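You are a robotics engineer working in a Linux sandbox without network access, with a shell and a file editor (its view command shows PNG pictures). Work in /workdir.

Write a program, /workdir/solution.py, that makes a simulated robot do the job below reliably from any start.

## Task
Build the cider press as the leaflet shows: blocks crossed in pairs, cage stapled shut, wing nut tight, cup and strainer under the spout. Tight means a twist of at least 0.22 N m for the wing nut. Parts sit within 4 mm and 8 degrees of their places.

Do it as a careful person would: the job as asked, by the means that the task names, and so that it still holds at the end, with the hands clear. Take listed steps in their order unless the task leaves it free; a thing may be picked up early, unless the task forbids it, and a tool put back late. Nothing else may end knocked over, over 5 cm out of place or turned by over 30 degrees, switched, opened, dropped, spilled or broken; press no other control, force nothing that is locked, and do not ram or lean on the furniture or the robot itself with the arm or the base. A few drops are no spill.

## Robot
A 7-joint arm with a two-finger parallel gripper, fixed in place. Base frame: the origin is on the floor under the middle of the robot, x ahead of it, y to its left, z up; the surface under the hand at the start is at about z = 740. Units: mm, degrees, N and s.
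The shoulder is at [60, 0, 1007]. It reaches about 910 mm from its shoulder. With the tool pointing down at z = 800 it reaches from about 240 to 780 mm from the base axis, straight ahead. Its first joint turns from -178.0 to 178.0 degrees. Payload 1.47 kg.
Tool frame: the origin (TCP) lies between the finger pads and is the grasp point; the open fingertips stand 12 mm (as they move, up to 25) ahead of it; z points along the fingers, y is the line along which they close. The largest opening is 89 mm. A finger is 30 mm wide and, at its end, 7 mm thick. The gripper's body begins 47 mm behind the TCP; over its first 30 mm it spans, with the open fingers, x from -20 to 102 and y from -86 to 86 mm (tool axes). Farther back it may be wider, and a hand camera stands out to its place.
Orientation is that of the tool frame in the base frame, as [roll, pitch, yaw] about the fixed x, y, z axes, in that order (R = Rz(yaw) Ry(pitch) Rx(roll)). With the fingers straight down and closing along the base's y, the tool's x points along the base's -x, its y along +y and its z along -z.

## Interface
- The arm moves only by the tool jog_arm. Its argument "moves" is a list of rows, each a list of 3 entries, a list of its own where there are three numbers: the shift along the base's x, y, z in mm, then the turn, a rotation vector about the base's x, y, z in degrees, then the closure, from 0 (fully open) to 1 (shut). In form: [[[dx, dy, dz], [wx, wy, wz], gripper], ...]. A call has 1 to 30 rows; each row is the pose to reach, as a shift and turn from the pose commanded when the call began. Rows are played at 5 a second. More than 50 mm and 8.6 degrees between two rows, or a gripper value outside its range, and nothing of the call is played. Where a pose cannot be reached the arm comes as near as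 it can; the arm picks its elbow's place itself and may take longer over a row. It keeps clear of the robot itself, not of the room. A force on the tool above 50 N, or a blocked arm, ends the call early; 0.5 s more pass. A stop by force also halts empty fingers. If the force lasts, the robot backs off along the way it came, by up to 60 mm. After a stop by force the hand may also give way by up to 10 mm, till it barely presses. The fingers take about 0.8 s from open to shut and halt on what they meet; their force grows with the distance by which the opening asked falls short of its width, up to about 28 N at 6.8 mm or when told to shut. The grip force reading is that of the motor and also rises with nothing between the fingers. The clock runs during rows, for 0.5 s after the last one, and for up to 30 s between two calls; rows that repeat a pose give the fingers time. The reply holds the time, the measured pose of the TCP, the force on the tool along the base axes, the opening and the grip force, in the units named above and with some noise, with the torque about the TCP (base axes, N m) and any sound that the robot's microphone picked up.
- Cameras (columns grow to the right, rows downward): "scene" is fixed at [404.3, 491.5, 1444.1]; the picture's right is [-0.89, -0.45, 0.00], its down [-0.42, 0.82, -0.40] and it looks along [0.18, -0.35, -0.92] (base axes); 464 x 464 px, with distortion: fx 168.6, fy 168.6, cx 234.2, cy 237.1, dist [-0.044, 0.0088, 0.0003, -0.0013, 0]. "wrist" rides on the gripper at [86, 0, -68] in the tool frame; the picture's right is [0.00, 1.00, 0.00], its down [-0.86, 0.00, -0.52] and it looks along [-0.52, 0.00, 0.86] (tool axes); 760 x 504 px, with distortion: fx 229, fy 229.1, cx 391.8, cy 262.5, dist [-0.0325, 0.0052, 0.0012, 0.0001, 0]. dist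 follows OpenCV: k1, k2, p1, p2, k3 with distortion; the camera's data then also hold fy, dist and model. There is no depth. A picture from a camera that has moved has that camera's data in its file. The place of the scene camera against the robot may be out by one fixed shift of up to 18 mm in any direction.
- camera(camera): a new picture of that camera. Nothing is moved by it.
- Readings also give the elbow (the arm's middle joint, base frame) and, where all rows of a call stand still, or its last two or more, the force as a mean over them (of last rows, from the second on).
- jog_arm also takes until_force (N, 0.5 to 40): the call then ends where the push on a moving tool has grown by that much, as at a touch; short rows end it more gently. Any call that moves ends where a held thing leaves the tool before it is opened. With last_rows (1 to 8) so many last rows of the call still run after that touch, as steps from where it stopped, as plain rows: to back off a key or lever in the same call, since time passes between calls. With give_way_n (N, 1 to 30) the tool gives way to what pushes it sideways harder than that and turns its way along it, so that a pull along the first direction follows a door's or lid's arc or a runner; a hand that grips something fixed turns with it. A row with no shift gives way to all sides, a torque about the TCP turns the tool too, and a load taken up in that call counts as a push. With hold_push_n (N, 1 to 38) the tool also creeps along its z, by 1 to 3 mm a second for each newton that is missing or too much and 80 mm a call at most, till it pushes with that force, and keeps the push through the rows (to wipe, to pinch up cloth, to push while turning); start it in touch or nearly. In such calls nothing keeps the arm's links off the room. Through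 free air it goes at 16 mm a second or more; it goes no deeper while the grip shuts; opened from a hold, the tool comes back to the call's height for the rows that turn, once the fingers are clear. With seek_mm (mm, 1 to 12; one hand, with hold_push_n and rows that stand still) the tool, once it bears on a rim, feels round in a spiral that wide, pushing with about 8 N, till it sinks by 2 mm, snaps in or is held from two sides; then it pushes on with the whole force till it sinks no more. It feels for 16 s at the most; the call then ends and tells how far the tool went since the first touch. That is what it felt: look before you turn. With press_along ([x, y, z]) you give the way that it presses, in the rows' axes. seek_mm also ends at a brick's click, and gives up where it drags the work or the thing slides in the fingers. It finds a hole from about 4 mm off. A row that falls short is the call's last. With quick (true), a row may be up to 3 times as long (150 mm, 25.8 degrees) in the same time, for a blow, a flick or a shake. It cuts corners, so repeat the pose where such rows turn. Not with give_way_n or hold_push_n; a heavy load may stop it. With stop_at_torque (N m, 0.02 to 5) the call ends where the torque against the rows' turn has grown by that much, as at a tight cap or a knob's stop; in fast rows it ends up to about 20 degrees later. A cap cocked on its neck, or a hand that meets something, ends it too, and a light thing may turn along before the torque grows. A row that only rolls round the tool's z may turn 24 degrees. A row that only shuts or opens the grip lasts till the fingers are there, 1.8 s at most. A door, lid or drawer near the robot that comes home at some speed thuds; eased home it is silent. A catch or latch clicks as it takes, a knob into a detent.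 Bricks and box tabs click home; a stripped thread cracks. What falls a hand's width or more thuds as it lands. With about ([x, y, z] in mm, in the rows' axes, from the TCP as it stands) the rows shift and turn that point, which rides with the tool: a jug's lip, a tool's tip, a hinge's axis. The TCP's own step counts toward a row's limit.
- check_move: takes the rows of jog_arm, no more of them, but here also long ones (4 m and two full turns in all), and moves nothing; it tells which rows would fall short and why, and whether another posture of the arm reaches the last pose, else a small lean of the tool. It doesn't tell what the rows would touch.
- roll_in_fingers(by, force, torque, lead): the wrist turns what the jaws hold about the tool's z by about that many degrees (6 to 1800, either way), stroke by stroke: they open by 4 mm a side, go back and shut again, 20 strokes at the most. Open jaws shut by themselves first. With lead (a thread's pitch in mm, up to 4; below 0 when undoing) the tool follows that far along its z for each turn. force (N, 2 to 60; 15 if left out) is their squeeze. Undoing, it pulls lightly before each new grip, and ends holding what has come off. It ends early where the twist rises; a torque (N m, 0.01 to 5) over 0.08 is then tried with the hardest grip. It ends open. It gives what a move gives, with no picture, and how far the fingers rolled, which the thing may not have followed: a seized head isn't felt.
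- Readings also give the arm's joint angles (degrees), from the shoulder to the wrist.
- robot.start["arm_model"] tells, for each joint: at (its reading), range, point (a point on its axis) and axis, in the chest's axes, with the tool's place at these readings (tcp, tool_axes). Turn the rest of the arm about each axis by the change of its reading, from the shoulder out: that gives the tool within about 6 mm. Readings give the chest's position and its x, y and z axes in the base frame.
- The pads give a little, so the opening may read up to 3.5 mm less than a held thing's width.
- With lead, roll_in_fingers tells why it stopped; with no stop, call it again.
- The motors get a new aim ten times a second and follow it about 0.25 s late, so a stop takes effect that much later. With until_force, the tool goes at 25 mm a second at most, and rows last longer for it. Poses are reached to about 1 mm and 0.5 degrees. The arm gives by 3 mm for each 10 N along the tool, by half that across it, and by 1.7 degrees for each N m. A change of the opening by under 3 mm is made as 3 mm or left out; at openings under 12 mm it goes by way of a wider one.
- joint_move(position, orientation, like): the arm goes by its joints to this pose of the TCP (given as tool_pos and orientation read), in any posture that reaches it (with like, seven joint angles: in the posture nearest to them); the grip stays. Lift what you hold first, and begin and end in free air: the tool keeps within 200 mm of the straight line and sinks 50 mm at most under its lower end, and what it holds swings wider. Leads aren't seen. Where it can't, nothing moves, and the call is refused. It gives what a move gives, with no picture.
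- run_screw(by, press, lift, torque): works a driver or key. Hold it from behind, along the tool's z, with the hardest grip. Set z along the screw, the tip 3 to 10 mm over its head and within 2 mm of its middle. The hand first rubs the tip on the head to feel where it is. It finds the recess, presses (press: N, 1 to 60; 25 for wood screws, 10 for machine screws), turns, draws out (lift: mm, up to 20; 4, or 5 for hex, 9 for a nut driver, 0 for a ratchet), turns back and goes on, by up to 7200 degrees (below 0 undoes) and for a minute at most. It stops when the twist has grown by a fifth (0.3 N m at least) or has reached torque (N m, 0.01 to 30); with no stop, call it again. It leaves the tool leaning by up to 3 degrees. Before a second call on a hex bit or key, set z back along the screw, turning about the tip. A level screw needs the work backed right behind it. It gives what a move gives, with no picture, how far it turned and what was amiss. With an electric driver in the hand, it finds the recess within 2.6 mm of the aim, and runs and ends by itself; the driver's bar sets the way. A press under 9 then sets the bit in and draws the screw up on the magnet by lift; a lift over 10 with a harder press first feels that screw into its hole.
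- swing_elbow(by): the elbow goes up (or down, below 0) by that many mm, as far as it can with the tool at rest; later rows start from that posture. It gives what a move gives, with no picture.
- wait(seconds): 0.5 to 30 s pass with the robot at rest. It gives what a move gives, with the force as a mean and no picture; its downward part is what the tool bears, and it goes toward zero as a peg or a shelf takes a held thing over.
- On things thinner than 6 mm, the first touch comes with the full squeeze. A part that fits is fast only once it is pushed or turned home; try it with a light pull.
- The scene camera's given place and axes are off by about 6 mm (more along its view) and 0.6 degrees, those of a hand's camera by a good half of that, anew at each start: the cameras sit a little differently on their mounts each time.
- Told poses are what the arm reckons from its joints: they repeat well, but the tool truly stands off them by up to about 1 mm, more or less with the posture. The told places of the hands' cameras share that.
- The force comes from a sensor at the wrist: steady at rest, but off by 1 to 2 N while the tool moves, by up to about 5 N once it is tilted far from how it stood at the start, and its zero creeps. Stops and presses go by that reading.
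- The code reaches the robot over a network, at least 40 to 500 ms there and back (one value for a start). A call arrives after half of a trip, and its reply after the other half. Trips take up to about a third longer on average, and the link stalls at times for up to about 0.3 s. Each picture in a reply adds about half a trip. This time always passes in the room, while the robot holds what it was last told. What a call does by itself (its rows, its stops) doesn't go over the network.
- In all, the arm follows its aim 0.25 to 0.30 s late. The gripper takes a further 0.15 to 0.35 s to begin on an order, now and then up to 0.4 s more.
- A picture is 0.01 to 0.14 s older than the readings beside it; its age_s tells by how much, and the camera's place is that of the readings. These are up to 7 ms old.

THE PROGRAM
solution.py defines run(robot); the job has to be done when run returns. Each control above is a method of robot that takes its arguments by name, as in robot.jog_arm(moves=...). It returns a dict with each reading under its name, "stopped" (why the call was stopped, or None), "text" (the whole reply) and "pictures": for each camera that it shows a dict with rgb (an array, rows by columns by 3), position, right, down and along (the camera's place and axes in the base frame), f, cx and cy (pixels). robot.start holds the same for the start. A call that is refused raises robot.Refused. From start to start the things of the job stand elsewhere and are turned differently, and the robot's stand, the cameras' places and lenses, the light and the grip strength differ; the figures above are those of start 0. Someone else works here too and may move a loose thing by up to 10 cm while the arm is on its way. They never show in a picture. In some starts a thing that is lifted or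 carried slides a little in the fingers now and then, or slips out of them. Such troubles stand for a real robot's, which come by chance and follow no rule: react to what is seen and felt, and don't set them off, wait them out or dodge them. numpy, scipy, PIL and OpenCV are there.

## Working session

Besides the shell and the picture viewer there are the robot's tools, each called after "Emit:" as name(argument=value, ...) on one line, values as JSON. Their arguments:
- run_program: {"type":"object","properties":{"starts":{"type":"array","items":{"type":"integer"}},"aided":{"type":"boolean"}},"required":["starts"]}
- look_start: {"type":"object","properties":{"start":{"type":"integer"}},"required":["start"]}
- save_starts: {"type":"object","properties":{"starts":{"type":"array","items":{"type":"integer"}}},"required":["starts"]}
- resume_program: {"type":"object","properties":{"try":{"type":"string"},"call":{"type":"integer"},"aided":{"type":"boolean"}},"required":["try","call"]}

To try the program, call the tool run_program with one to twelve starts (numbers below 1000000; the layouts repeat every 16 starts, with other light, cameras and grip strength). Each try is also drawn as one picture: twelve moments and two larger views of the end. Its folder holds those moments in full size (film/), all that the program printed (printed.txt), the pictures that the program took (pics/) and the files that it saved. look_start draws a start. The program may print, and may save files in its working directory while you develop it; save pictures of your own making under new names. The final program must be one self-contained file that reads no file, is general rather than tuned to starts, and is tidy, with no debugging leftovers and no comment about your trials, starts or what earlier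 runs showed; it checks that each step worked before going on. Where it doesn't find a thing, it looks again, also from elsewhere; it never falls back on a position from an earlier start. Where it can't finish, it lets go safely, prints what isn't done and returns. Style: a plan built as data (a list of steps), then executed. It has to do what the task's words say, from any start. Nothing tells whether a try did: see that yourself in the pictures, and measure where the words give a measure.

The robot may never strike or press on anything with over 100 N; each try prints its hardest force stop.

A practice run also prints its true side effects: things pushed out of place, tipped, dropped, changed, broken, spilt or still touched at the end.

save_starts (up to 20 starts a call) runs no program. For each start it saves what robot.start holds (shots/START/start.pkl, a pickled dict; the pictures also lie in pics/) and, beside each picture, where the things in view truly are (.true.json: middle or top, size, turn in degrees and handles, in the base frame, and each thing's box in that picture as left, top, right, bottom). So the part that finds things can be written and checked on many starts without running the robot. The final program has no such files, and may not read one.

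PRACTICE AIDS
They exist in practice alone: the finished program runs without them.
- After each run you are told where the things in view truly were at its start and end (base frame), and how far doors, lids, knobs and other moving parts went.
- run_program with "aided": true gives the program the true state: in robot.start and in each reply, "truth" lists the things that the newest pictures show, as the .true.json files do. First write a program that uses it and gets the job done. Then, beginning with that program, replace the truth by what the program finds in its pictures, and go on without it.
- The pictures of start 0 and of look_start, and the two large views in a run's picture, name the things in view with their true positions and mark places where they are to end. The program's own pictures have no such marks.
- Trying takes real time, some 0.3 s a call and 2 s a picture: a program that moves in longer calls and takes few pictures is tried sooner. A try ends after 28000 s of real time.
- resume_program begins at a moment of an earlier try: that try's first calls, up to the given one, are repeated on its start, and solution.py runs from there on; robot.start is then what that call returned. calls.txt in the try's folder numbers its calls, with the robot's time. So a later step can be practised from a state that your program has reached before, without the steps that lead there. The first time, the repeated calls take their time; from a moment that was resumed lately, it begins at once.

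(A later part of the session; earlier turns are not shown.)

```bash
cd /workdir; cat src/50_plan.py
```

```text
# ------------------------------------------------------------ planning moves

SAFE_HEIGHT = TABLE + SPINDLE_TOP + 65      # what swings across the table keeps above this
SHOVE = 75.0                                # how far a thing is pushed at a time
CARRY_HEIGHT = TABLE + 42                   # a load is carried no higher than this, where nothing stands in its way


@dataclass(eq=False)
class Place:
    """Where a thing is to go.

    supports: the things that fix the place; find: gives its pose from theirs.
    period: the turn about the vertical that leaves the thing as good as before.
    approach: offsets, in the place's axes, by which the thing comes in.
    drop: how far above the place it is let go; slack: how far short of that a touch may stop it.
    """
    supports: list
    find: object
    period: float
    approach: tuple = ((0, 0, STANDOFF),)
    drop: float = 0.0
    slack: float = 6.0
    lying: np.ndarray = field(default_factory=shift)
    most_lean: float = 90.0

    @classmethod
    def on_table(cls, spot, period, lying, drop):
        return cls([], lambda: spot, period, drop=drop, slack=np.inf, lying=inverse(lying))

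    def pose(self, angle):
        return self.find() @ turn(z=angle) @ inverse(self.lying)

    def offsets(self):
        return tuple(self.find()[:3, :3] @ offset for offset in self.approach)

    def way_out(self):
        return tuple(offset + self.drop * UP for offset in self.offsets()) if self.supports else ()

    def way(self, angle, grip):
        """The tool's poses by which it brings a thing here, last the one in which it lets go."""
        contact = moved(self.pose(angle) @ grip.pose, self.drop * UP)
        return along_fingers(contact) if grip.axial and not self.supports else way_to(contact, self.offsets())


@dataclass(eq=False)
class Visit:
    """The tool's way down to a thing or a place, its climb from there to a safe height, and the posture up there."""
    way: list
    angle: float = 0.0
    cost: float = np.inf
    climb: list = None
    posture: np.ndarray = None


@dataclass(eq=False)
class Transfer:
    grip: Grip
    take: Visit
    put: Visit
    place: Place

    @property
    def cost(self):
        return self.grip.cost + self.take.cost + self.put.cost


def angles_of(period):
    return np.arange(0.0, 360.0, period or 30.0)


def way_to(contact, offsets):
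    return [moved(contact, offset) for offset in offsets] + [contact]


def along_fingers(contact):
    return way_to(contact, [-1.5 * STANDOFF * contact[:3, 2]])


def empty_handed(way):
    """A way without its shifts along the closing line, so that open jaws keep clear of what lies between them."""
    contact, closing = way[-1], way[-1][:3, 1]
    offsets = [pose[:3, 3] - contact[:3, 3] for pose in way[:-1]]
    return way_to(contact, [offset - closing * (offset @ closing) for offset in offsets])


def ways_to_grip(pose, grip, way_out):
    """The tool comes by the way out of a tight place; else straight down or, if it leans far, along its fingers."""
    contact = spun(pose @ grip.pose, grip.skew, apply(pose, grip.point))
    if grip.axial:
        return [along_fingers(contact)]
    if way_out or contact[2, 2] < -0.85:
        return [way_to(contact, way_out or [STANDOFF * UP])]
    return [way_to(contact, [STANDOFF * UP]), along_fingers(contact)]


def penalty(room, least, ample):
    return np.inf if room < least else 4 * (max(ample - room, 0) / (ample - least)) ** 2


def first_few(grips, least, cost, limit, count=5):
    """The first few grips, by their least cost, whose whole cost is under a limit."""
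    grips = [grip for grip in sorted(grips, key=least) if least(grip) < limit]
    return list(islice((grip for grip in grips if grip.cost + cost(grip) < min(limit, least(grip) + 6)), count))


class Relief:
    """The heights that points have to keep to pass over things, with the wider a berth the less sure their places."""
    CELL, COUNT = 8.0, 400

    def __init__(self, things):
        self.heights = np.full((self.COUNT, self.COUNT), CARRY_HEIGHT, np.float32)
        for thing in things:
            points, tops = apply(thing.pose, thing.kind.shape.skin), np.zeros_like(self.heights)
            np.maximum.at(tops, self.cells(points), points[:, 2] + 20)
            berth = 3 if thing.built else 5 if thing.sure else 13
            disc = cv2.getStructuringElement(cv2.MORPH_ELLIPSE, (2 * berth + 1,) * 2)
            self.heights = np.maximum(self.heights, cv2.dilate(tops, disc))

    def cells(self, points):
        return tuple(np.clip((points[:, :2] / self.CELL + self.COUNT / 2).astype(int), 0, self.COUNT - 1).T)

    def lift(self, points):
        """How far these points have to be raised together."""
        return (self.heights[self.cells(points)] - points[:, 2]).max()


class Planner:
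    """Chooses grips and ways that the arm can follow without touching anything."""

    def __init__(self, joints, scene, fixed_camera):
        self.joints, self.scene, self.fixed_camera = joints, scene, np.array(fixed_camera, float)
        self.pedestal = Shape().drum(80, -300, 90), shift(*joints.shoulder)

    # ways

    def hand_cost(self, pose, gap, bodies):
        pads, rest = (apply(pose, points) for points in hand_skin(gap))
        if pads[:, 2].min() < TABLE + 1:
            return np.inf
        return max(penalty(min(clearance(rest, bodies, 12), rest[:, 2].min() - TABLE), 3, 12),
                   penalty(clearance(pads, bodies, 4), 1, 4))

    def arm_cost(self, postures, bodies, swaying=False):
        links = self.joints.links(postures, swaying).reshape(-1, 3)
        return (self.joints.strain(postures).max() + penalty(clearance(links, bodies, 90), 55, 90)
                + penalty(np.linalg.norm(links - self.fixed_camera, axis=1).min(), 115, 170))

    def allows(self, poses, near, gap, bodies, swaying=False):
        """Whether the arm, in postures near these, can take its hand through these poses."""
        postures, reached = self.joints.solve(poses, np.broadcast_to(near, (len(poses), 7)))
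        return (reached.all() and self.arm_cost(postures, bodies, swaying) < np.inf
                and all(self.hand_cost(pose, gap, bodies) < np.inf for pose in poses))

    def climbs(self, near, hang):
        """Ways from a pose up to a safe height: straight up for a part of it, then drawn in toward the shoulder."""
        wrist, rise = near[:3, 3] - WRIST * near[:3, 2] - self.joints.shoulder, SAFE_HEIGHT + hang - near[2, 3]
        out, reach, rise = unit(wrist * (1, 1, 0)), np.linalg.norm(wrist[:2]), max(rise, 0) * UP
        radii = sorted({np.clip(reach, *span) for span in ((240, 540), (310, 450), (310, 360))}, reverse=True)
        if reach > 600:     # hardly farther in than keeps the arm's stretch the same
            radii.append(np.sqrt(wrist @ wrist - (wrist + rise)[2] ** 2) - 20)
        for radius in radii:
            for share in (0.25, 0.0, 0.6) if radius != reach else (0.0,):
                yield [near, moved(near, share * rise), moved(near, rise + out * (radius - reach))]

    def complete(self, visit, posture, thing, grip, gap):
        """Gives a visit its start on high and its whole cost; the cost is infinite where it can't be made."""
        bodies = self.scene.bodies(thing) + [self.pedestal]
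        load = apply(inverse(grip.pose), thing.kind.shape.corners) if thing else np.zeros((1, 3))
        contact, near, low = visit.way[-1], visit.way[0], 0.0
        visit.cost = np.inf
        for pose in [near, *steps_to(near, visit.way[1], 20, 90), *visit.way[2:]][::-1]:
            low = max(low, self.hand_cost(pose, gap, bodies))
            if low == np.inf:
                return visit
        for climb in self.climbs(near, max(25.0, contact[2, 3] - apply(contact, load)[:, 2].min())):
            poses = [pose for leg in zip(climb, climb[1:]) for pose in steps_to(*leg, 45, 90)]
            postures, reached = self.joints.solve([contact, near, *poses], [posture] * (len(poses) + 2))
            total, high = low + self.arm_cost(postures, bodies) if reached.all() else np.inf, 0.0
            for pose in poses[:-1]:
                if total + high < visit.cost:
                    high = max(high, self.hand_cost(pose, gap, bodies) - low,
                               penalty(clearance(apply(pose, load), bodies, 15), 3, 15))
            if total + high < visit.cost:
                visit.cost, visit.climb, visit.posture = total + high, climb[1:], postures[-1]
            if visit.cost < low + self.joints.strain(posture[None])[0] + 1:
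                break
        return visit

    def way_up(self, pose, posture, thing, grip):
        """The climb to a safe height from a pose in the open."""
        visit = self.complete(Visit([pose, pose]), posture, thing, grip, grip.width)
        return visit.climb or [moved(pose, max(SAFE_HEIGHT + 70 - pose[2, 3], 0) * UP)]

    def track(self, ends, bulge):
        """Poses a stride apart between two postures, by the joints but bent away from the shoulder, and rough postures."""
        postures = np.linspace(*ends, 300)
        poses = self.joints.forward(postures)[0]
        outward = unit(poses[:, :2, 3] - self.joints.shoulder[:2])
        poses[:, :2, 3] += bulge * outward * np.sin(np.linspace(0, np.pi, len(poses)))[:, None]
        lengths = np.linalg.norm(np.diff(poses[:, :2, 3], axis=0), axis=1)
        angles = Rotation.from_matrix(poses[1:, :3, :3] @ poses[:-1, :3, :3].transpose(0, 2, 1)).magnitude()
        strides = np.cumsum(np.maximum(lengths / 22, np.degrees(angles) / 5.5)).astype(int)
        chosen = [0, *np.nonzero(np.diff(strides))[0] + 1, -1]
        return poses[chosen], postures[chosen]

    def lift_track(self, poses, postures, needs, bodies):
        """Raises a track in place, by gentle slopes, to the heights that it needs and till the arm's links pass too."""
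        slopes = 30 * np.maximum(np.abs(np.arange(len(poses)) - np.arange(len(poses))[:, None]) - 1, 0)
        for _ in range(8):
            poses[:, 2, 3] = (needs - slopes).max(1)
            postures[:], reached = self.joints.solve(poses, postures)
            close = np.array([clearance(links, bodies, 70) < 70 for links in self.joints.links(postures, True)])
            if not (close.any() and reached.all()):
                break
            needs[close] = poses[close, 2, 3] + 25

    def route(self, start, posture, visit, thing, grip):
        """Poses that carry a load low and over the table, up to one straight above a visit's way; none if there are none."""
        end, best, least = visit.way[0], [], np.inf
        ends = self.joints.solve([start, end], [posture, visit.posture])[0]
        bodies, load = self.scene.bodies(thing) + [self.pedestal], apply(inverse(grip.pose), thing.kind.shape.skin)
        relief = Relief(other for other in self.scene.things if other is not thing and other.kind is not WALL)
        points = np.vstack([load, *hand_skin(grip.width)])

        def risk(heights):
            middles = poses[:, :3, 3] + poses[:, :3, :3] @ load.mean(0)
            return np.sum(heights - TABLE + 300 * ~self.scene.on_table(middles, 40))

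        for bulge in (0, -60, 60, -130, 130, 220):
            poses, postures = self.track(ends, bulge)
            needs = poses[:, 2, 3] + [relief.lift(apply(pose, points)) for pose in poses]
            needs[[0, -1]] = np.maximum(needs[[0, -1]], (start[2, 3], end[2, 3]))
            if risk(needs) < least:
                self.lift_track(poses, postures, needs, bodies)
                rise, fall = steps_to(start, poses[0], 20, 90), steps_to(poses[-1], end, 20, 90)[:-1]
                whole = [*rise, *poses[1:], *fall, *visit.way]
                near = np.pad(postures, ((len(rise) - 1, len(fall) + len(visit.way)), (0, 0)), "edge")
                if (risk(poses[:, 2, 3]) < least and self.allows(whole, near, grip.width, bodies, swaying=True)
                        and all(clearance(apply(pose, load), bodies, 2) >= 2 for pose in rise + fall)):
                    best, least = [*rise, *poses[1:]], risk(poses[:, 2, 3])
        return best

    # grips

    def offers(self, grips, angles, ways_of):
        """For each grip the visits whose last pose the arm reaches, with their postures, the easiest first."""
        ways = [(grip, angle, way) for grip in grips for angle in angles for way in ways_of(grip, angle)]
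        offers = {grip: [] for grip in grips}
        if ways:
            postures, reached = self.joints.solve([way[-1] for _, _, way in ways])
            strains = self.joints.strain(postures)
            for index in np.argsort(strains, kind="stable"):
                grip, angle, way = ways[index]
                if reached[index]:
                    offers[grip].append((Visit(way, angle, strains[index]), postures[index]))
        return offers

    def best_visit(self, offers, thing, grip, gap):
        best = Visit([])
        for visit, posture in offers:
            if visit.cost + 0.3 < best.cost:
                best = min(best, self.complete(visit, posture, thing, grip, gap), key=lambda visit: visit.cost)
        return best

    def takes(self, thing, pose, grips, way_out=()):
        """A function that gives a grip's best visit to a thing, and the least that each grip's may cost."""
        stance = thing.kind.stance_at(pose)
        offers = self.offers(grips, angles_of(stance.period), lambda grip, angle: ways_to_grip(
            pose @ inverse(stance.pose) @ turn(z=angle) @ stance.pose, grip, way_out))
        return (lru_cache(None)(lambda grip: self.best_visit(offers[grip], thing, grip, grip.opening)),
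                {grip: found[0][0].cost if found else np.inf for grip, found in offers.items()})

    def puts(self, thing, place, grips):
        """The same for visits to a place."""
        offers = self.offers(grips, angles_of(place.period), lambda grip, angle: [place.way(angle, grip)])
        for found in offers.values():
            if found and -found[0][0].way[-1][2, 2] < np.cos(np.radians(place.most_lean)):
                found.clear()
        return (lru_cache(None)(lambda grip: self.best_visit(offers[grip], thing, grip, grip.release)),
                {grip: found[0][0].cost if found else np.inf for grip, found in offers.items()})

    @staticmethod
    def cheapest(takes, puts, place, limit=np.inf):
        """The cheapest transfer by one grip, or None if there is none under the limit."""
        (take, take_least), (put, put_least), best = takes, puts, None
        least = {grip: grip.cost + take_least[grip] + put_least[grip] for grip in take_least if grip in put_least}
        for grip in sorted(least, key=least.get):
            if least[grip] >= limit:
                break
            if grip.cost + take_least[grip] + put(grip).cost < limit:
                transfer = Transfer(grip, take(grip), put(grip), place)
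                if transfer.cost < limit:
                    best, limit = transfer, transfer.cost
        return best

    def free_spots(self, thing):
        """The roomiest spots within easy reach, amid the things on the table."""
        bodies, shape = self.scene.bodies(thing), thing.kind.shape
        spots = np.vstack([arc(radius, count=73) for radius in (380, 450, 520, 590)]) + self.joints.shoulder[:2]
        spots = at_height(spots, TABLE)
        spots = spots[self.scene.on_table(spots, 110)]
        room = np.array([clearance(spot + np.outer((5, 50, 100), UP), bodies, 160) for spot in spots])
        merit = room - np.linalg.norm(spots - thing.pose[:3, 3], axis=1) / 10
        chosen = []
        for index in np.argsort(-merit):
            if room[index] > np.linalg.norm(shape.half[:2]) + 15 and all(
                    np.linalg.norm(spots[index] - spot) > 90 for spot in chosen):
                chosen.append(spots[index])
        return [shift(*spot) for spot in chosen[:4]]

    def free_places(self, thing):
        """Places on the table for a thing as it stands or, if it has toppled, in its next stance."""
        stance = thing.stance
        return [Place.on_table(spot, 0, (stance.then or stance).pose, stance.drop) for spot in self.free_spots(thing)]

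    def leads_on(self, thing, place, goal):
        """Whether a thing that is left in a place can be brought from there to its goal."""
        grips = thing.kind.grips
        return bool(self.cheapest(self.takes(thing, place.pose(0), grips, place.way_out()),
                                  self.puts(thing, goal, grips), goal))

    def transfer(self, thing, places):
        """The next transfer that brings a thing toward one of these places: straight there, or to a better spot."""
        stance = thing.stance
        grips = [grip for grip in stance.grips if grip not in thing.failed]
        straight = [grip for grip in stance.grips if not grip.skew]
        takes = self.takes(thing, thing.pose, grips, thing.way_out)
        puts = {place: self.puts(thing, place, straight) for place in places}

        def onward(takes, limit):
            found = (self.cheapest(takes, puts[place], place, limit) for place in places)
            return min(filter(None, found), key=lambda transfer: transfer.cost, default=None)

        best = onward(takes, np.inf)
        limit = best.cost - 7 if best else np.inf
        first_grips = first_few(grips, lambda grip: grip.cost + takes[1][grip], lambda grip: takes[0](grip).cost, limit)
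        from_above = [grip for grip in straight if (stance.pose @ grip.pose)[2, 2] < -0.5]
        last_grips = [grip for put, least in puts.values() for grip in
                      first_few(from_above, lambda grip: grip.cost + least[grip], lambda grip: put(grip).cost, limit)]
        for spot in self.free_spots(thing) if first_grips and last_grips else []:
            for angle in np.arange(0, stance.period or 1, 30):
                place = Place.on_table(spot @ turn(z=angle), stance.period, stance.pose, stance.drop)
                second = onward(self.takes(thing, place.pose(0), list(dict.fromkeys(last_grips))), limit)
                first = second and self.cheapest(takes, self.puts(thing, place, first_grips), place, limit - second.cost)
                if first:
                    best, limit = first, first.cost + second.cost
        return best

    def set_down(self, thing, grip):
        """A transfer of what is in the hand to a free spot: level if that can be, else as it hangs from an upright tool."""
        hanging = thing.kind.shape.laid(tool_down(0) @ inverse(grip.pose))
        fall = max(1.0, tip_of(grip.width) + 3 - (hanging @ grip.pose)[2, 3])
        for (lying, drop), spot in product(((thing.kind.stances[0].pose, 0), (hanging, fall)), self.free_spots(thing)):
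            place = Place.on_table(spot, 0, lying, drop)
            visit = self.puts(thing, place, [grip])[0](grip)
            if visit.cost < np.inf:
                return Transfer(grip, visit, visit, place)
        return None

    # shoves

    def free_pushes(self, thing):
        """The shifts by which a thing can slide over the table, those that lead to most room in easy reach first."""
        bodies, outside = self.scene.bodies(thing) + [self.pedestal], apply(thing.pose, thing.kind.shape.skin) + UP
        if thing.way_out or outside[:, 2].min() > TABLE + BOARD + 5:
            return []
        least = min(clearance(outside, bodies), 3) - 2

        def merit(push):
            reaches = np.linalg.norm((thing.middle + np.outer((1, 2, 3), push) - self.joints.shoulder)[:, :2], axis=1)
            return sum(clearance(outside + times * push, bodies, 90) for times in (1, 2, 3)) - sum(abs(reaches - 480)) / 4

        return [push for push in sorted(at_height(arc(SHOVE)[1:], 0), key=merit, reverse=True)
                if self.scene.on_table(thing.middle + push, 60)
                and all(clearance(outside + share * push, bodies) > least for share in np.linspace(0, 1, 7))]

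    def shove(self, thing):
        """A visit of the shut fingers to the side of a thing, and the shift by which they then push it; or None."""
        bodies, hand = self.scene.bodies(thing) + [self.pedestal], np.vstack(hand_skin(0))
        bottom, top = np.percentile(apply(thing.pose, thing.kind.shape.corners)[:, 2], (0, 100))
        heights = [bottom + np.clip((top - bottom) / 2, 3, 5)] + [TABLE + BOARD + 5] * int(top > TABLE + 2 * BOARD)
        for height, aside, push in product(heights, (0, 16, -16), self.free_pushes(thing)):
            floor = shift(*thing.middle[:2], height) @ turn(z=np.degrees(np.arctan2(push[1], push[0]))) @ shift(y=aside)
            grips = pinches(floor, 10, 0, (0, 90, 180, 270), (0, 20, -20, 40, -40))
            grips = [grip for grip in grips if grip.pose[:3, 2] @ unit(push) > -0.4]    # none that overhang and wedge it
            for grip, posture, reached in zip(grips, *self.joints.solve([grip.pose for grip in grips])):
                starts = (moved(grip.pose, -back * unit(push)) for back in range(0, 400, 4))
                start = next(pose for pose in starts if clearance(apply(pose, hand), [thing.body], 7) >= 7)
                if reached and self.allows(steps_to(start, moved(start, push), 15, 90), posture, 0, bodies):
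                    visit = self.complete(Visit(way_to(start, [STANDOFF * UP])), posture, None, grip, 0)
                    if visit.cost < 8:
                        return visit, push
        return None
```

```bash
cd /workdir; bash dev/build.sh dev/log.py; cp -r src src_022; python -c "import solution"; cat src/55_steps.py src/60_build.py
```

```text
2314 solution.py


# ------------------------------------------------------------------ the plan

@dataclass(eq=False)
class Step:
    """One part and its place in the press's frame. Offsets of the approach are in the part's own axes."""
    name: str
    kind: Kind
    pose: np.ndarray
    period: float
    approach: tuple = ()
    action: str = "install"


def over_spindle(height):
    return ((0, 0, SPINDLE_TOP + 14 - height),)


PLAN = [
    Step("look round", PRESS, shift(), 360, action="prepare"),
    Step("drain disc", DISC, shift(z=FLOOR), 0, over_spindle(FLOOR)),
    *(Step(f"half-moon board {number}", MOON, turn(z=angle) @ shift(0.5, 0, FLOOR + 10), 360, ((4, 0, 35), (4, 0, 3)))
      for number, angle in ((1, 180), (2, 0))),
    *(Step(f"block {2 * layer + number}", BLOCK, turn(z=90 * layer) @ shift(0, y, FLOOR + 36 + 20 * layer), 180, ((0, 0, 28),))
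      for layer in range(3) for number, y in ((1, 28), (2, -28))),
    *(Step(f"cage half {number}", CAGE, turn(z=angle) @ shift(z=FLOOR), 360, ((75, 0, 35), (5, 0, 35), (5, 0, 3), (0, 0, 3)))
      for number, angle in ((1, 180), (2, 0))),
    *(Step(f"staple {number}", STAPLE, shift(0, y, FLOOR + LUG_TOP), 180, ((0, 0, LEG + 12),))
      for number, y in ((1, LUG_Y), (2, -LUG_Y))),
    Step("pressure plate", PLATE, shift(z=FLOOR + 96), 0, over_spindle(FLOOR + 96)),
    Step("washer", WASHER, shift(z=FLOOR + 114), 0, over_spindle(FLOOR + 114)),
    Step("wing nut", NUT, shift(z=NUT_START), 0, over_spindle(NUT_START)),
    Step("wing nut tight", NUT, shift(z=NUT_SEAT), 0, action="tighten"),
    Step("cup", CUP, shift(CUP_X, 0, BOARD), 360, ((32, 0, 40), (32, 0, 12), (2, 0, 12), (2, 0, 2))),
    Step("strainer", STRAINER, shift(CUP_X, 0, BOARD + 47), 0, ((32, 0, 30), (32, 0, 12), (0, 0, 12))),
]


# ------------------------------------------------------------- doing the job

SEEN = 0.4          # the least support at which a close view bears a thing out
TIGHT = 0.4         # N m
MOST_TRIES = 40     # transfers and setbacks in one step
NUDGES = ((0, 0), (0, 0), (-2, 0), (2, 0), (0, 1.6), (0, -1.6), (-4, 0), (4, 0))    # across and along the closing line
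SWEEPS = ((0, 0.8), (-15, 0.8), (15, 0.68), (-7, 0.8), (7, 0.68), (-22, 0.8), (22, 0.68))   # turn aside, least merit


def error_of(thing, goal):
    """How far, and by what angle, a thing is off its goal; a round thing may be turned any way."""
    by = thing.middle - apply(goal, thing.kind.shape.middle)
    spin = between(goal, thing.pose)[1]
    if thing.kind is NUT:       # it may meet the thread a little higher or lower
        by[2] /= 2
    return np.linalg.norm(by), np.linalg.norm(spin if thing.kind.period else spin[:2])


class Builder:
    def __init__(self, robot):
        self.arm, self.scene = Arm(robot), Scene()
        self.planner = Planner(self.arm.joints, self.scene, robot.start["pictures"]["scene"]["position"])
        self.first_view = self.arm.view_of(robot.start["pictures"]["wrist"])
        self.trail = []                     # the tool's way back to a safe height, from the top down
        self.sweeps = cycle(SWEEPS)
        self.press = self.just_seen = None
        self.load, self.slid = None, False  # the thing in the hand, and whether it has slid there
        self.anchor = self.grip = None      # how it has been held since it last slid, and what the last look made of that

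    # getting about

    def over(self, heading, radius, lean):
        """A pose at a safe height, by its heading and distance from the shoulder, with the camera outward."""
        return (shift(*self.arm.joints.shoulder[:2]) @ turn(z=heading) @ shift(radius, 0, SAFE_HEIGHT + 35)
                @ tool_down(0, lean))

    def heading_of(self, point):
        x, y = (point - self.arm.joints.shoulder)[:2]
        return np.degrees(np.arctan2(y, x)), np.hypot(x, y)

    def travel(self, pose, posture=None):
        """Swings at a safe height to a pose up there, if need be by way of poses in easier reach."""
        self.withdraw()
        if self.arm.swing(pose, posture):
            return
        for end in (self.arm.pose, pose):
            self.arm.swing(moved(self.over(self.heading_of(end[:3, 3])[0], 400, 0), 70 * UP))
            if self.arm.swing(pose, posture):
                return
        heading, radius = self.heading_of(pose[:3, 3] - WRIST * pose[:3, 2])
        halt = moved(pose, apply(turn(z=heading), (400 - radius, 0, 20)))
        if not (self.arm.swing(halt) and self.arm.line(pose)):
            raise Setback("the arm finds no way there")

    def descend(self, poses):
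        """Goes down by these poses; the last 70 mm slowly, and no farther than to a touch."""
        self.trail = (self.trail or [self.arm.aim]) + poses
        path = [pose for leg in zip([self.arm.aim, *poses], poses) for pose in steps_to(*leg, 5, 1)]
        fast, slow = path[:-14][::-7][::-1], path[-14:] + path[-1:]
        if not (self.arm.follow(fast) and self.arm.follow(slow, until_force=10)):
            raise Setback("the arm was held up on its way down")

    def withdraw(self):
        """Goes back up to a safe height."""
        if self.trail:
            top, *lower = self.trail
            above = [pose for pose in lower[::-1] if pose[2, 3] > self.arm.pose[2, 3] + 1]
            if not self.arm.line(*above, top, settle=0):
                self.arm.line(moved(self.arm.pose, 30 * UP), top, step=15, settle=0)
            self.trail = []

    # looking

    def look_from(self, poses):
        views = []
        for pose in poses:
            with suppress(Setback):
                self.travel(pose)
                views.append(self.arm.look())
        return views

    def round_press(self, angles):
        """Poses from which the camera faces the tray, by the tool's heading and lean."""
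        tray, heading = apply(self.press.pose, FLOOR * UP), self.heading_of(self.press.pose[:3, 3])[0]
        return [shift(*tray) @ tool_down(heading + yaw, lean) @ shift(10, 0, -250) for yaw, lean in angles]

    def calibrate(self, views):
        """Finds, with the help of the things that these views show, where the camera truly sits on the hand."""
        things = [thing for thing in self.scene.things if thing.kind not in (WALL, LEAFLET)]
        for thing in things:
            thing.pose = level(thing.pose)
        if calibrate(things, views, self.scene.screens) < 0.5:
            raise Setback("the pictures don't agree")
        self.arm.mount = views[0].mount
        self.scene.lay_out(self.press.pose)

    def find_press(self):
        """Finds the press, and gives views of it from all round."""
        self.scene.things.clear()
        views = [self.first_view]
        for heading in (0, 45, -45, 90, -90, None):
            self.scene.search(views[-1:], shift(400, 0, TABLE), (400, 650), [PRESS])
            if self.scene.things or heading is None:
                break
            views += self.look_from([self.over(heading, 400, -12)])
        if not self.scene.things:
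            raise Setback("the press is nowhere to be seen")
        self.press = self.scene.things[0]
        self.press.pose[2, 3], self.press.built = TABLE, True
        views = self.look_from(self.round_press(((0, -22), (100, 20), (100, -22), (0, 15), (-100, -22), (-100, 20))))
        if len(views) < 3:
            raise Setback("the arm finds no way round the press")
        self.arm.centre_tool(views)
        self.calibrate(views)
        return views

    def survey(self):
        """Looks over the whole table for the things whose places aren't known, each time from elsewhere."""
        aside, least = next(self.sweeps)
        ahead = yaw_of(self.press.pose) + 90 + aside
        views = self.look_from([self.over(ahead + side, 500, -28) for side in (-60, -30, 0, 30, 60)]
                               + [self.over(ahead + side, 340, -8) for side in (55, 0, -55)])
        self.scene.search_table(views, least)
        return views

    def prepare(self, step):
        near, wide = self.find_press(), self.survey()
        self.calibrate(near + wide)
        self.scene.search_table(wide)
        for _ in range(2):
            if any(len(self.scene.of(kind)) < kind.count for kind in KINDS):
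                self.survey()
        for leaflet in self.scene.of(LEAFLET):
            leaflet.built = True
        return True

    def find_again(self, thing):
        """Makes sure where a thing and its neighbours are now; looks from elsewhere if it has gone."""
        views, self.just_seen = [], thing
        if thing.fallen:
            self.withdraw()
            self.arm.open(OPEN)
        for aside, nearer in ((0, 70), (18, 0), (-18, 140)):
            heading, radius = self.heading_of(thing.middle)
            pose = self.over(heading + aside, np.clip(radius - nearer, 340, 540), np.interp(radius, (200, 850), (-4, -26)))
            for view in self.look_from([pose]):
                views.append(view)
                self.scene.update(view, thing.middle)
                if thing.sure and self.scene.best_views(thing.kind, thing.pose, [view], thing):
                    return
        self.scene.search(views, shift(*thing.middle[:2], TABLE), (300, 300), [thing.kind])
        if not thing.sure:
            self.survey()
        if not thing.sure:
            thing.fallen = True
            raise Setback(f"the {thing.kind.name} isn't to be found")

    def lose(self, thing):
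        """Notes that a thing has left the hand, and may lie in any way somewhere under it."""
        self.load = self.grip = None
        thing.pose, thing.way_out = shift(*self.arm.pose[:2, 3], TABLE), ()
        thing.sure, thing.fallen, thing.falls = False, True, thing.falls + 1

    def refit(self, thing, view, leeway):
        """Fits a thing, which may have been shifted and turned, to a close view. Tells whether the view bears it out."""
        pose, support = locate(thing.kind.shape, thing.pose, view, leeway, self.scene.bodies(thing), thing.kind.period)
        if support > SEEN:
            thing.pose = pose
        return support > SEEN

    def refit_supports(self, place, view):
        """Brings up to date the things that fix a place."""
        for support in place.supports:
            leeway = (1, 1, 0.5, 0.05, 0.05, 0.2) if support is self.press else (3, 3, 0.7, 0.3, 0.3, 3)
            pose, share = fit(support.kind.shape, support.pose, [view], leeway, self.scene.bodies(support))
            support.pose = pose if share > 0.45 else support.pose

    def refit_load(self):
        """Looks how the thing sits in the hand now; a slide counts if it shows from a little higher too. Gives the view."""
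        thing, anchor = self.load, self.anchor
        for second_look in (False, True):
            if second_look:
                self.arm.line(moved(self.arm.aim, 12 * UP), step=5, until_force=8)
            view = self.arm.look()
            thing.pose, slid = locate_held(thing.kind.shape, view.tool @ inverse(anchor.pose), anchor.point, view,
                                           self.scene.bodies(thing))
            self.grip = replace(anchor, pose=inverse(thing.pose) @ view.tool)
            if not slid:
                return view
        self.anchor, self.slid = self.grip, True
        return view

    def refit_released(self, thing, goal, view, may_catch):
        """Fits a thing that has been let go: as it would settle at its goal or, if it may have caught, as it was held."""
        shape, others = thing.kind.shape, self.scene.bodies(thing)
        by, spin = between(goal @ shift(*shape.middle), thing.pose @ shift(*shape.middle))
        settled = spun(moved(goal, by * (1, 1, 0)), spin[2], apply(goal, shape.middle) + by)
        pose, support = locate(shape, settled, view, (3, 3, 0.5, 0.3, 0.3, 4), others, thing.kind.period, 0.25)
        if may_catch and support < 0.72:
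            caught, merit = locate(shape, thing.pose, view, (3, 3, 3, 4, 4, 4), others, thing.kind.period, 0.25)
            if merit > support + 0.12 and apply(caught, shape.middle)[2] > apply(goal, shape.middle)[2] + 1:
                pose, support = caught, merit
        thing.pose = pose
        return support > SEEN

    # carrying

    def grasp(self, thing, grip, way):
        """Goes in along a way, takes hold of a thing and brings it back out."""
        self.arm.rebase()
        inward = empty_handed(way)
        self.arm.line(*inward, step=5, until_force=8)
        if apart(self.arm.pose, way[-1])[0] > 3:
            self.arm.line(inward[0], step=12, settle=0)
            raise Setback("the fingers met something")
        holding = self.arm.shut(grip.width)
        if thing.kind is BLOCK and thing.falls and abs(self.arm.gap + grip.width - sum(BLOCK_SIDES)) < 0.7:
            quarter = turn(x=90 if grip.width == BLOCK_SIDES[0] else -90)     # it lies on its other side
            thing.pose, holding = thing.pose @ shift(z=10) @ quarter @ shift(z=-10), False
        if not holding:
            self.arm.open(grip.opening if not thing.way_out else grip.release)
            self.arm.line(*inward[-2::-1], step=12, settle=0)
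            raise Setback(f"the grip on the {thing.kind.name} failed")
        self.load, self.slid, self.anchor, self.grip = thing, False, grip, grip
        self.arm.line(*way[-2::-1], step=12, settle=0)

    def take(self, thing, transfer):
        grip, visit, place, expected = transfer.grip, transfer.take, transfer.place, thing.pose
        self.travel(visit.climb[-1], visit.posture)
        self.arm.open(grip.opening)
        thing.failed += (grip,)
        self.descend([visit.climb[0], visit.way[0]])
        thing.sure = self.refit(thing, self.arm.look(), (4, 4, 6 if thing.kind is WASHER else 1, 0.5, 0.5, 4))
        distance, angle = error_of(thing, expected)
        if not thing.sure or distance > 7 or angle > 10:
            if thing.falls:
                thing.sure, thing.fallen = False, True
            elif thing.sure:        # it has been moved, through no fault of the grip
                thing.failed = thing.failed[:-1]
            raise Setback(f"the {thing.kind.name} isn't where it was seen")
        thing.haunts = (thing.pose, thing.way_out), (place.pose(transfer.put.angle), place.way_out())
        correction = between(visit.way[-1], thing.pose @ inverse(expected) @ visit.way[-1])
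        self.grasp(thing, grip, [moved(pose, *correction) for pose in visit.way])
        thing.failed = ()

    def skim(self, route):
        """Follows a low route with the load. Tells whether it came to the end."""
        try:
            for first in range(0, len(route), 15):
                if not self.arm.follow(route[first:first + 15]):
                    return False
                self.arm.raise_elbow()
            return True
        finally:
            self.trail = self.planner.way_up(self.arm.pose, self.arm.angles, self.load, self.grip)[::-1]

    def carry(self, transfer):
        """Brings the load to the start of its way into a place: low over the table if that can be, else high."""
        visit = transfer.put
        route = self.planner.route(self.arm.aim, self.arm.angles, visit, self.load, self.grip)
        low = (bool(route) and self.skim(route)
               and self.planner.allows(visit.way, self.arm.angles, self.grip.width, self.scene.bodies(self.load)))
        if not low:
            self.travel(visit.climb[-1], visit.posture)
        self.trail = visit.climb[::-1]
        self.refit_load()
        near = self.way_in(transfer)[0]
        self.descend([near] if low else [moved(visit.climb[0], *between(visit.way[0], near)), near])

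    def way_in(self, transfer):
        """The way to a transfer's place for the thing as it now sits in the hand."""
        thing, grip, place = self.load, self.grip, transfer.place
        way = place.way(transfer.put.angle, grip)
        if self.slid and ((thing.kind is STAPLE and place.supports) or not self.planner.allows(
                way, transfer.put.posture, grip.release, self.scene.bodies(thing))):
            raise Setback(f"the {thing.kind.name} has slid too far in the fingers")
        return way

    def lower(self, transfer):
        """Lowers the load into its place. Where it meets something on the way, lifts it and looks again."""
        slack = transfer.place.slack
        for count, (across, along) in enumerate(NUDGES):
            if self.slid and count >= 4:
                break
            view = self.refit_load()
            self.refit_supports(transfer.place, view)
            closing = view.tool[:3, 1]
            way = [moved(pose, along * closing + across * np.cross(closing, UP)) for pose in self.way_in(transfer)]
            self.arm.rebase()
            self.arm.line(way[0], step=5)
            self.arm.line(*way[1:], step=5, until_force=8)
            short = between(way[-1], self.arm.pose)[0]
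            if np.linalg.norm(short[:2]) < slack / 2 and short[2] < slack:
                return way
            self.arm.line(*(pose for pose in way[::-1] if pose[2, 3] > self.arm.pose[2, 3] - 1), step=10, settle=2)
        raise Setback(f"the {self.load.kind.name} doesn't go into its place")

    def let_go(self, transfer, way):
        """Opens the jaws, backs out and looks where the thing has come to rest, unless it was let fall on the table."""
        thing, grip, place = self.load, self.grip, transfer.place
        thing.pose, thing.way_out = moved(self.arm.pose @ inverse(grip.pose), -place.drop * UP), place.way_out()
        self.just_seen, self.load, self.grip = thing, None, None
        self.arm.open(grip.release)
        self.arm.line(*empty_handed(way[:-1] + [self.arm.aim])[-2::-1], step=15, settle=2)
        if place.drop and not place.supports:
            thing.haunts = ((thing.pose, ()),)
            return self.lose(thing)
        view = self.arm.look()
        if not self.refit_released(thing, place.pose(transfer.put.angle), view, bool(place.supports)):
            self.lose(thing)
            raise Setback(f"the {thing.kind.name} isn't where it was put")
        self.refit_supports(place, view)

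    def put(self, transfer, exact=False):
        """Puts the load in a transfer's place; if that has to be exact, sets it right while it is a little off."""
        thing, place = self.load, transfer.place
        self.carry(transfer)
        for most_distance, most_angle in ((2.2, 5), (2.8, 6), (3.4, 7)):
            self.let_go(transfer, self.lower(transfer))
            distance, angle = error_of(thing, place.pose(transfer.put.angle))
            if not exact or (distance < most_distance and angle < most_angle):
                return self.withdraw()
            if distance > 12 or angle > 15:
                break
            self.grasp(thing, transfer.grip, way_to(thing.pose @ transfer.grip.pose, place.offsets()))
        raise Setback(f"the {thing.kind.name} is off its place")

    def put_aside(self):
        """Frees the hand of a load that couldn't be put in its place."""
        transfer = self.planner.set_down(self.load, self.grip)
        if not transfer:
            raise Setback(f"there is no room to set the {self.load.kind.name} down")
        self.put(transfer)

    def shove(self, thing, visit, push):
        """Pushes a thing a little way over the table with the shut fingers."""
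        self.travel(visit.climb[-1], visit.posture)
        self.arm.open(0)
        self.descend([visit.climb[0], *visit.way])
        self.arm.line(moved(visit.way[-1], push), step=5, until_force=8)
        self.lose(thing)
        self.withdraw()

    def make_room(self, thing):
        """Pushes a thing that can't be gripped where it lies toward more room, or moves a part that hems it in."""
        shove = self.planner.shove(thing)
        if shove:
            return self.shove(thing, *shove)
        parts = [other for other in self.scene.things
                 if other is not thing and other.kind.grips and other.sure and not other.built]
        gaps = {other: clearance(apply(other.pose, other.kind.shape.skin), [thing.body], 90) for other in parts}
        for other in sorted(parts, key=gaps.get):
            transfer = gaps[other] < 90 and self.planner.transfer(other, self.planner.free_places(other))
            if transfer:
                self.take(other, transfer)
                return self.put(transfer)
        thing.sure, thing.fallen = False, True      # perhaps it doesn't lie as it seemed to

    def retire(self):
        """Leaves the hand empty and clear of the work. A load that is left is lowered till it touches, and let go."""
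        if self.load:
            top = self.arm.pose
            with suppress(Slip):
                self.arm.line(moved(top, (TABLE - top[2, 3]) * UP), step=5, until_force=6)
            self.arm.open(self.grip.release)
            self.arm.line(top)
        self.withdraw()

    # the steps

    def place_of(self, step):
        halves = [half for half in self.scene.of(CAGE) if half.built]

        def facing_its_mate():
            aside = (inverse(self.press.pose) @ halves[0].pose)[1, 3]
            return self.press.pose @ shift(y=np.clip(aside, -1.5, 1.5)) @ step.pose

        def between_lugs():
            nominal = self.press.pose @ step.pose
            lugs = np.vstack([apply(half.pose, LUGS) for half in halves])
            a, b = lugs[np.argsort(np.linalg.norm(lugs - nominal[:3, 3], axis=1))[:2]]
            x, y, _ = (b - a) @ nominal[:3, :3]
            askew = np.degrees(np.arctan(y / x))
            return shift(*(a + b) / 2) @ turn(z=yaw_of(nominal) + askew - np.clip(askew, -LUG_PLAY, LUG_PLAY))

        if step.kind is CAGE and halves:
            return Place([self.press, *halves], facing_its_mate, step.period, step.approach)
        if step.kind is STAPLE:
            return Place(halves, between_lugs, step.period, step.approach, slack=12, lying=LYING)
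        if step.kind is STRAINER:
            cup = self.scene.of(CUP)[0]
            return Place([cup], lambda: shift(*cup.pose[:3, 3] + 47 * UP) @ turn(z=yaw_of(self.press.pose)), 0, step.approach)
        return Place([self.press], lambda: self.press.pose @ step.pose, step.period, step.approach,
                     most_lean=15 if step.kind is NUT else 90)

    def places_for(self, thing, goal):
        """Where a thing may go next: upright if it has toppled, a lying staple into its rest, or else to its goal."""
        if thing.stance.then:
            return self.planner.free_places(thing)
        if thing.kind is STAPLE and thing.pose[2, 2] > 0.7:
            rest = self.choose(REST)
            slots = [Place([rest], lambda x=x: level(rest.pose) @ shift(x, 0, REST_TOP) @ turn(z=90), 180,
                           ((0, 0, LEG - 2),), drop=14, lying=LYING, most_lean=58) for x in (24, -24)]
            return [slot for slot in slots if self.planner.leads_on(thing, slot, goal)] or [goal]
        return [goal]

    def choose(self, kind):
        """The loose thing of a kind to go for: one that has been set down near its place or has fallen, else the handiest."""
        if all(thing.built for thing in self.scene.of(kind)):
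            self.survey()
        loose = [thing for thing in self.scene.of(kind) if not thing.built]
        if not loose:
            raise Setback(f"no {kind.name} is to be found")
        return min(loose, key=lambda thing: (not thing.way_out, thing.setbacks // 3, not thing.falls,
                                             abs(self.heading_of(thing.middle)[1] - 480)))

    def install(self, step):
        """Makes one transfer toward a part's place. Tells whether the part is now there."""
        for thing in self.scene.things:
            if thing.fallen:
                self.find_again(thing)
        thing, goal = self.choose(step.kind), self.place_of(step)
        try:
            if step.kind is STAPLE and thing.pose[2, 2] > 0.7:
                self.find_again(self.choose(REST))
            if thing is not self.just_seen or not thing.sure:
                self.find_again(thing)
            self.just_seen = None
            transfer = len(thing.failed) < 4 and self.planner.transfer(thing, self.places_for(thing, goal))
            if not transfer:
                thing.failed = ()
                self.make_room(thing)
                raise Setback(f"there is no safe grip on the {thing.kind.name}")
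            self.take(thing, transfer)
            self.put(transfer, exact=transfer.place is goal)
        except Setback:
            thing.setbacks += 1
            raise
        thing.built = transfer.place is goal
        return thing.built

    def hub_grip(self, nut, heading):
        """The upright tool's pose on the nut's hub, across its wings, from which a clockwise stroke can start."""
        yaw = heading - 45 + (yaw_of(nut.pose) - heading + 45) % 180
        return shift(*self.press.pose[:2, 3], nut.pose[2, 3]) @ turn(z=yaw) @ NUT.grips[0].pose

    def tighten(self, step):
        """Turns the nut down by half turns, and then by small steps until the twist is enough."""
        nut, heading = self.scene.of(NUT)[0], self.heading_of(self.press.pose[:3, 3])[0]
        seat, idle = apply(self.press.pose, step.pose[:3, 3])[2], []
        start = self.hub_grip(nut, heading)
        self.travel(moved(start, (SAFE_HEIGHT + 25 - start[2, 3]) * UP))
        self.arm.open(76)
        self.descend([moved(start, 30 * UP)])
        for _ in range(20):
            if not self.refit(nut, self.arm.look(), (1, 1, 3, 2, 2, 4)):
                raise Setback("the wing nut isn't seen on the spindle")
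            start, left = self.hub_grip(nut, heading), nut.pose[2, 3] - seat
            self.arm.rebase()
            self.arm.roll(wrap(yaw_of(start) - heading) - wrap(yaw_of(self.arm.aim) - heading), 22)
            self.arm.line(start, step=5, until_force=10)
            idle.append(self.arm.twist)
            if not self.arm.shut(NUT.grips[0].width):
                self.arm.open(76)
                raise Setback("the grip on the wing nut failed")
            self.arm.least_gap = -np.inf
            stroke = wrap(yaw_of(start) - heading) + 95
            free = self.arm.roll(-stroke, 22 if left > 3 else 10, -PITCH * stroke / 360, stop_at_torque=0.15)
            tight = not free and self.wring(np.mean(idle))
            nut.pose = level(self.arm.pose @ inverse(NUT.grips[0].pose))
            self.arm.open(76)
            if tight:
                self.refit(nut, self.arm.look(), (1, 1, 3, 2, 2, 4))
                self.withdraw()
                print(f"the wing nut is tight, {nut.pose[2, 3] - seat:.1f} mm from the height that the leaflet gives it")
                return True
        raise Setback("the wing nut doesn't come tight")

    def wring(self, idle):
        """Turns on by small steps, through the hub's slip in the jaws, and tells whether the twist has come to be enough."""
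        for _ in range(18):
            self.arm.roll(-3.5, 2)
            if self.arm.twist - idle > TIGHT:
                return True
        return False

    def do(self, step):
        """Carries a step out, and mends what goes wrong on the way. Tells whether it is done."""
        for _ in range(MOST_TRIES):
            try:
                if self.load:
                    self.put_aside()
                elif getattr(self, step.action)(step):
                    return True
            except Setback as setback:
                print(f"{step.name}: {setback}")
                if isinstance(setback, Slip):
                    self.lose(self.load)
        return False


def run(robot):
    builder = Builder(robot)
    left = list(dropwhile(builder.do, PLAN))
    builder.retire()
    print("not done: " + ", ".join(step.name for step in left) if left else "the cider press is built")
```

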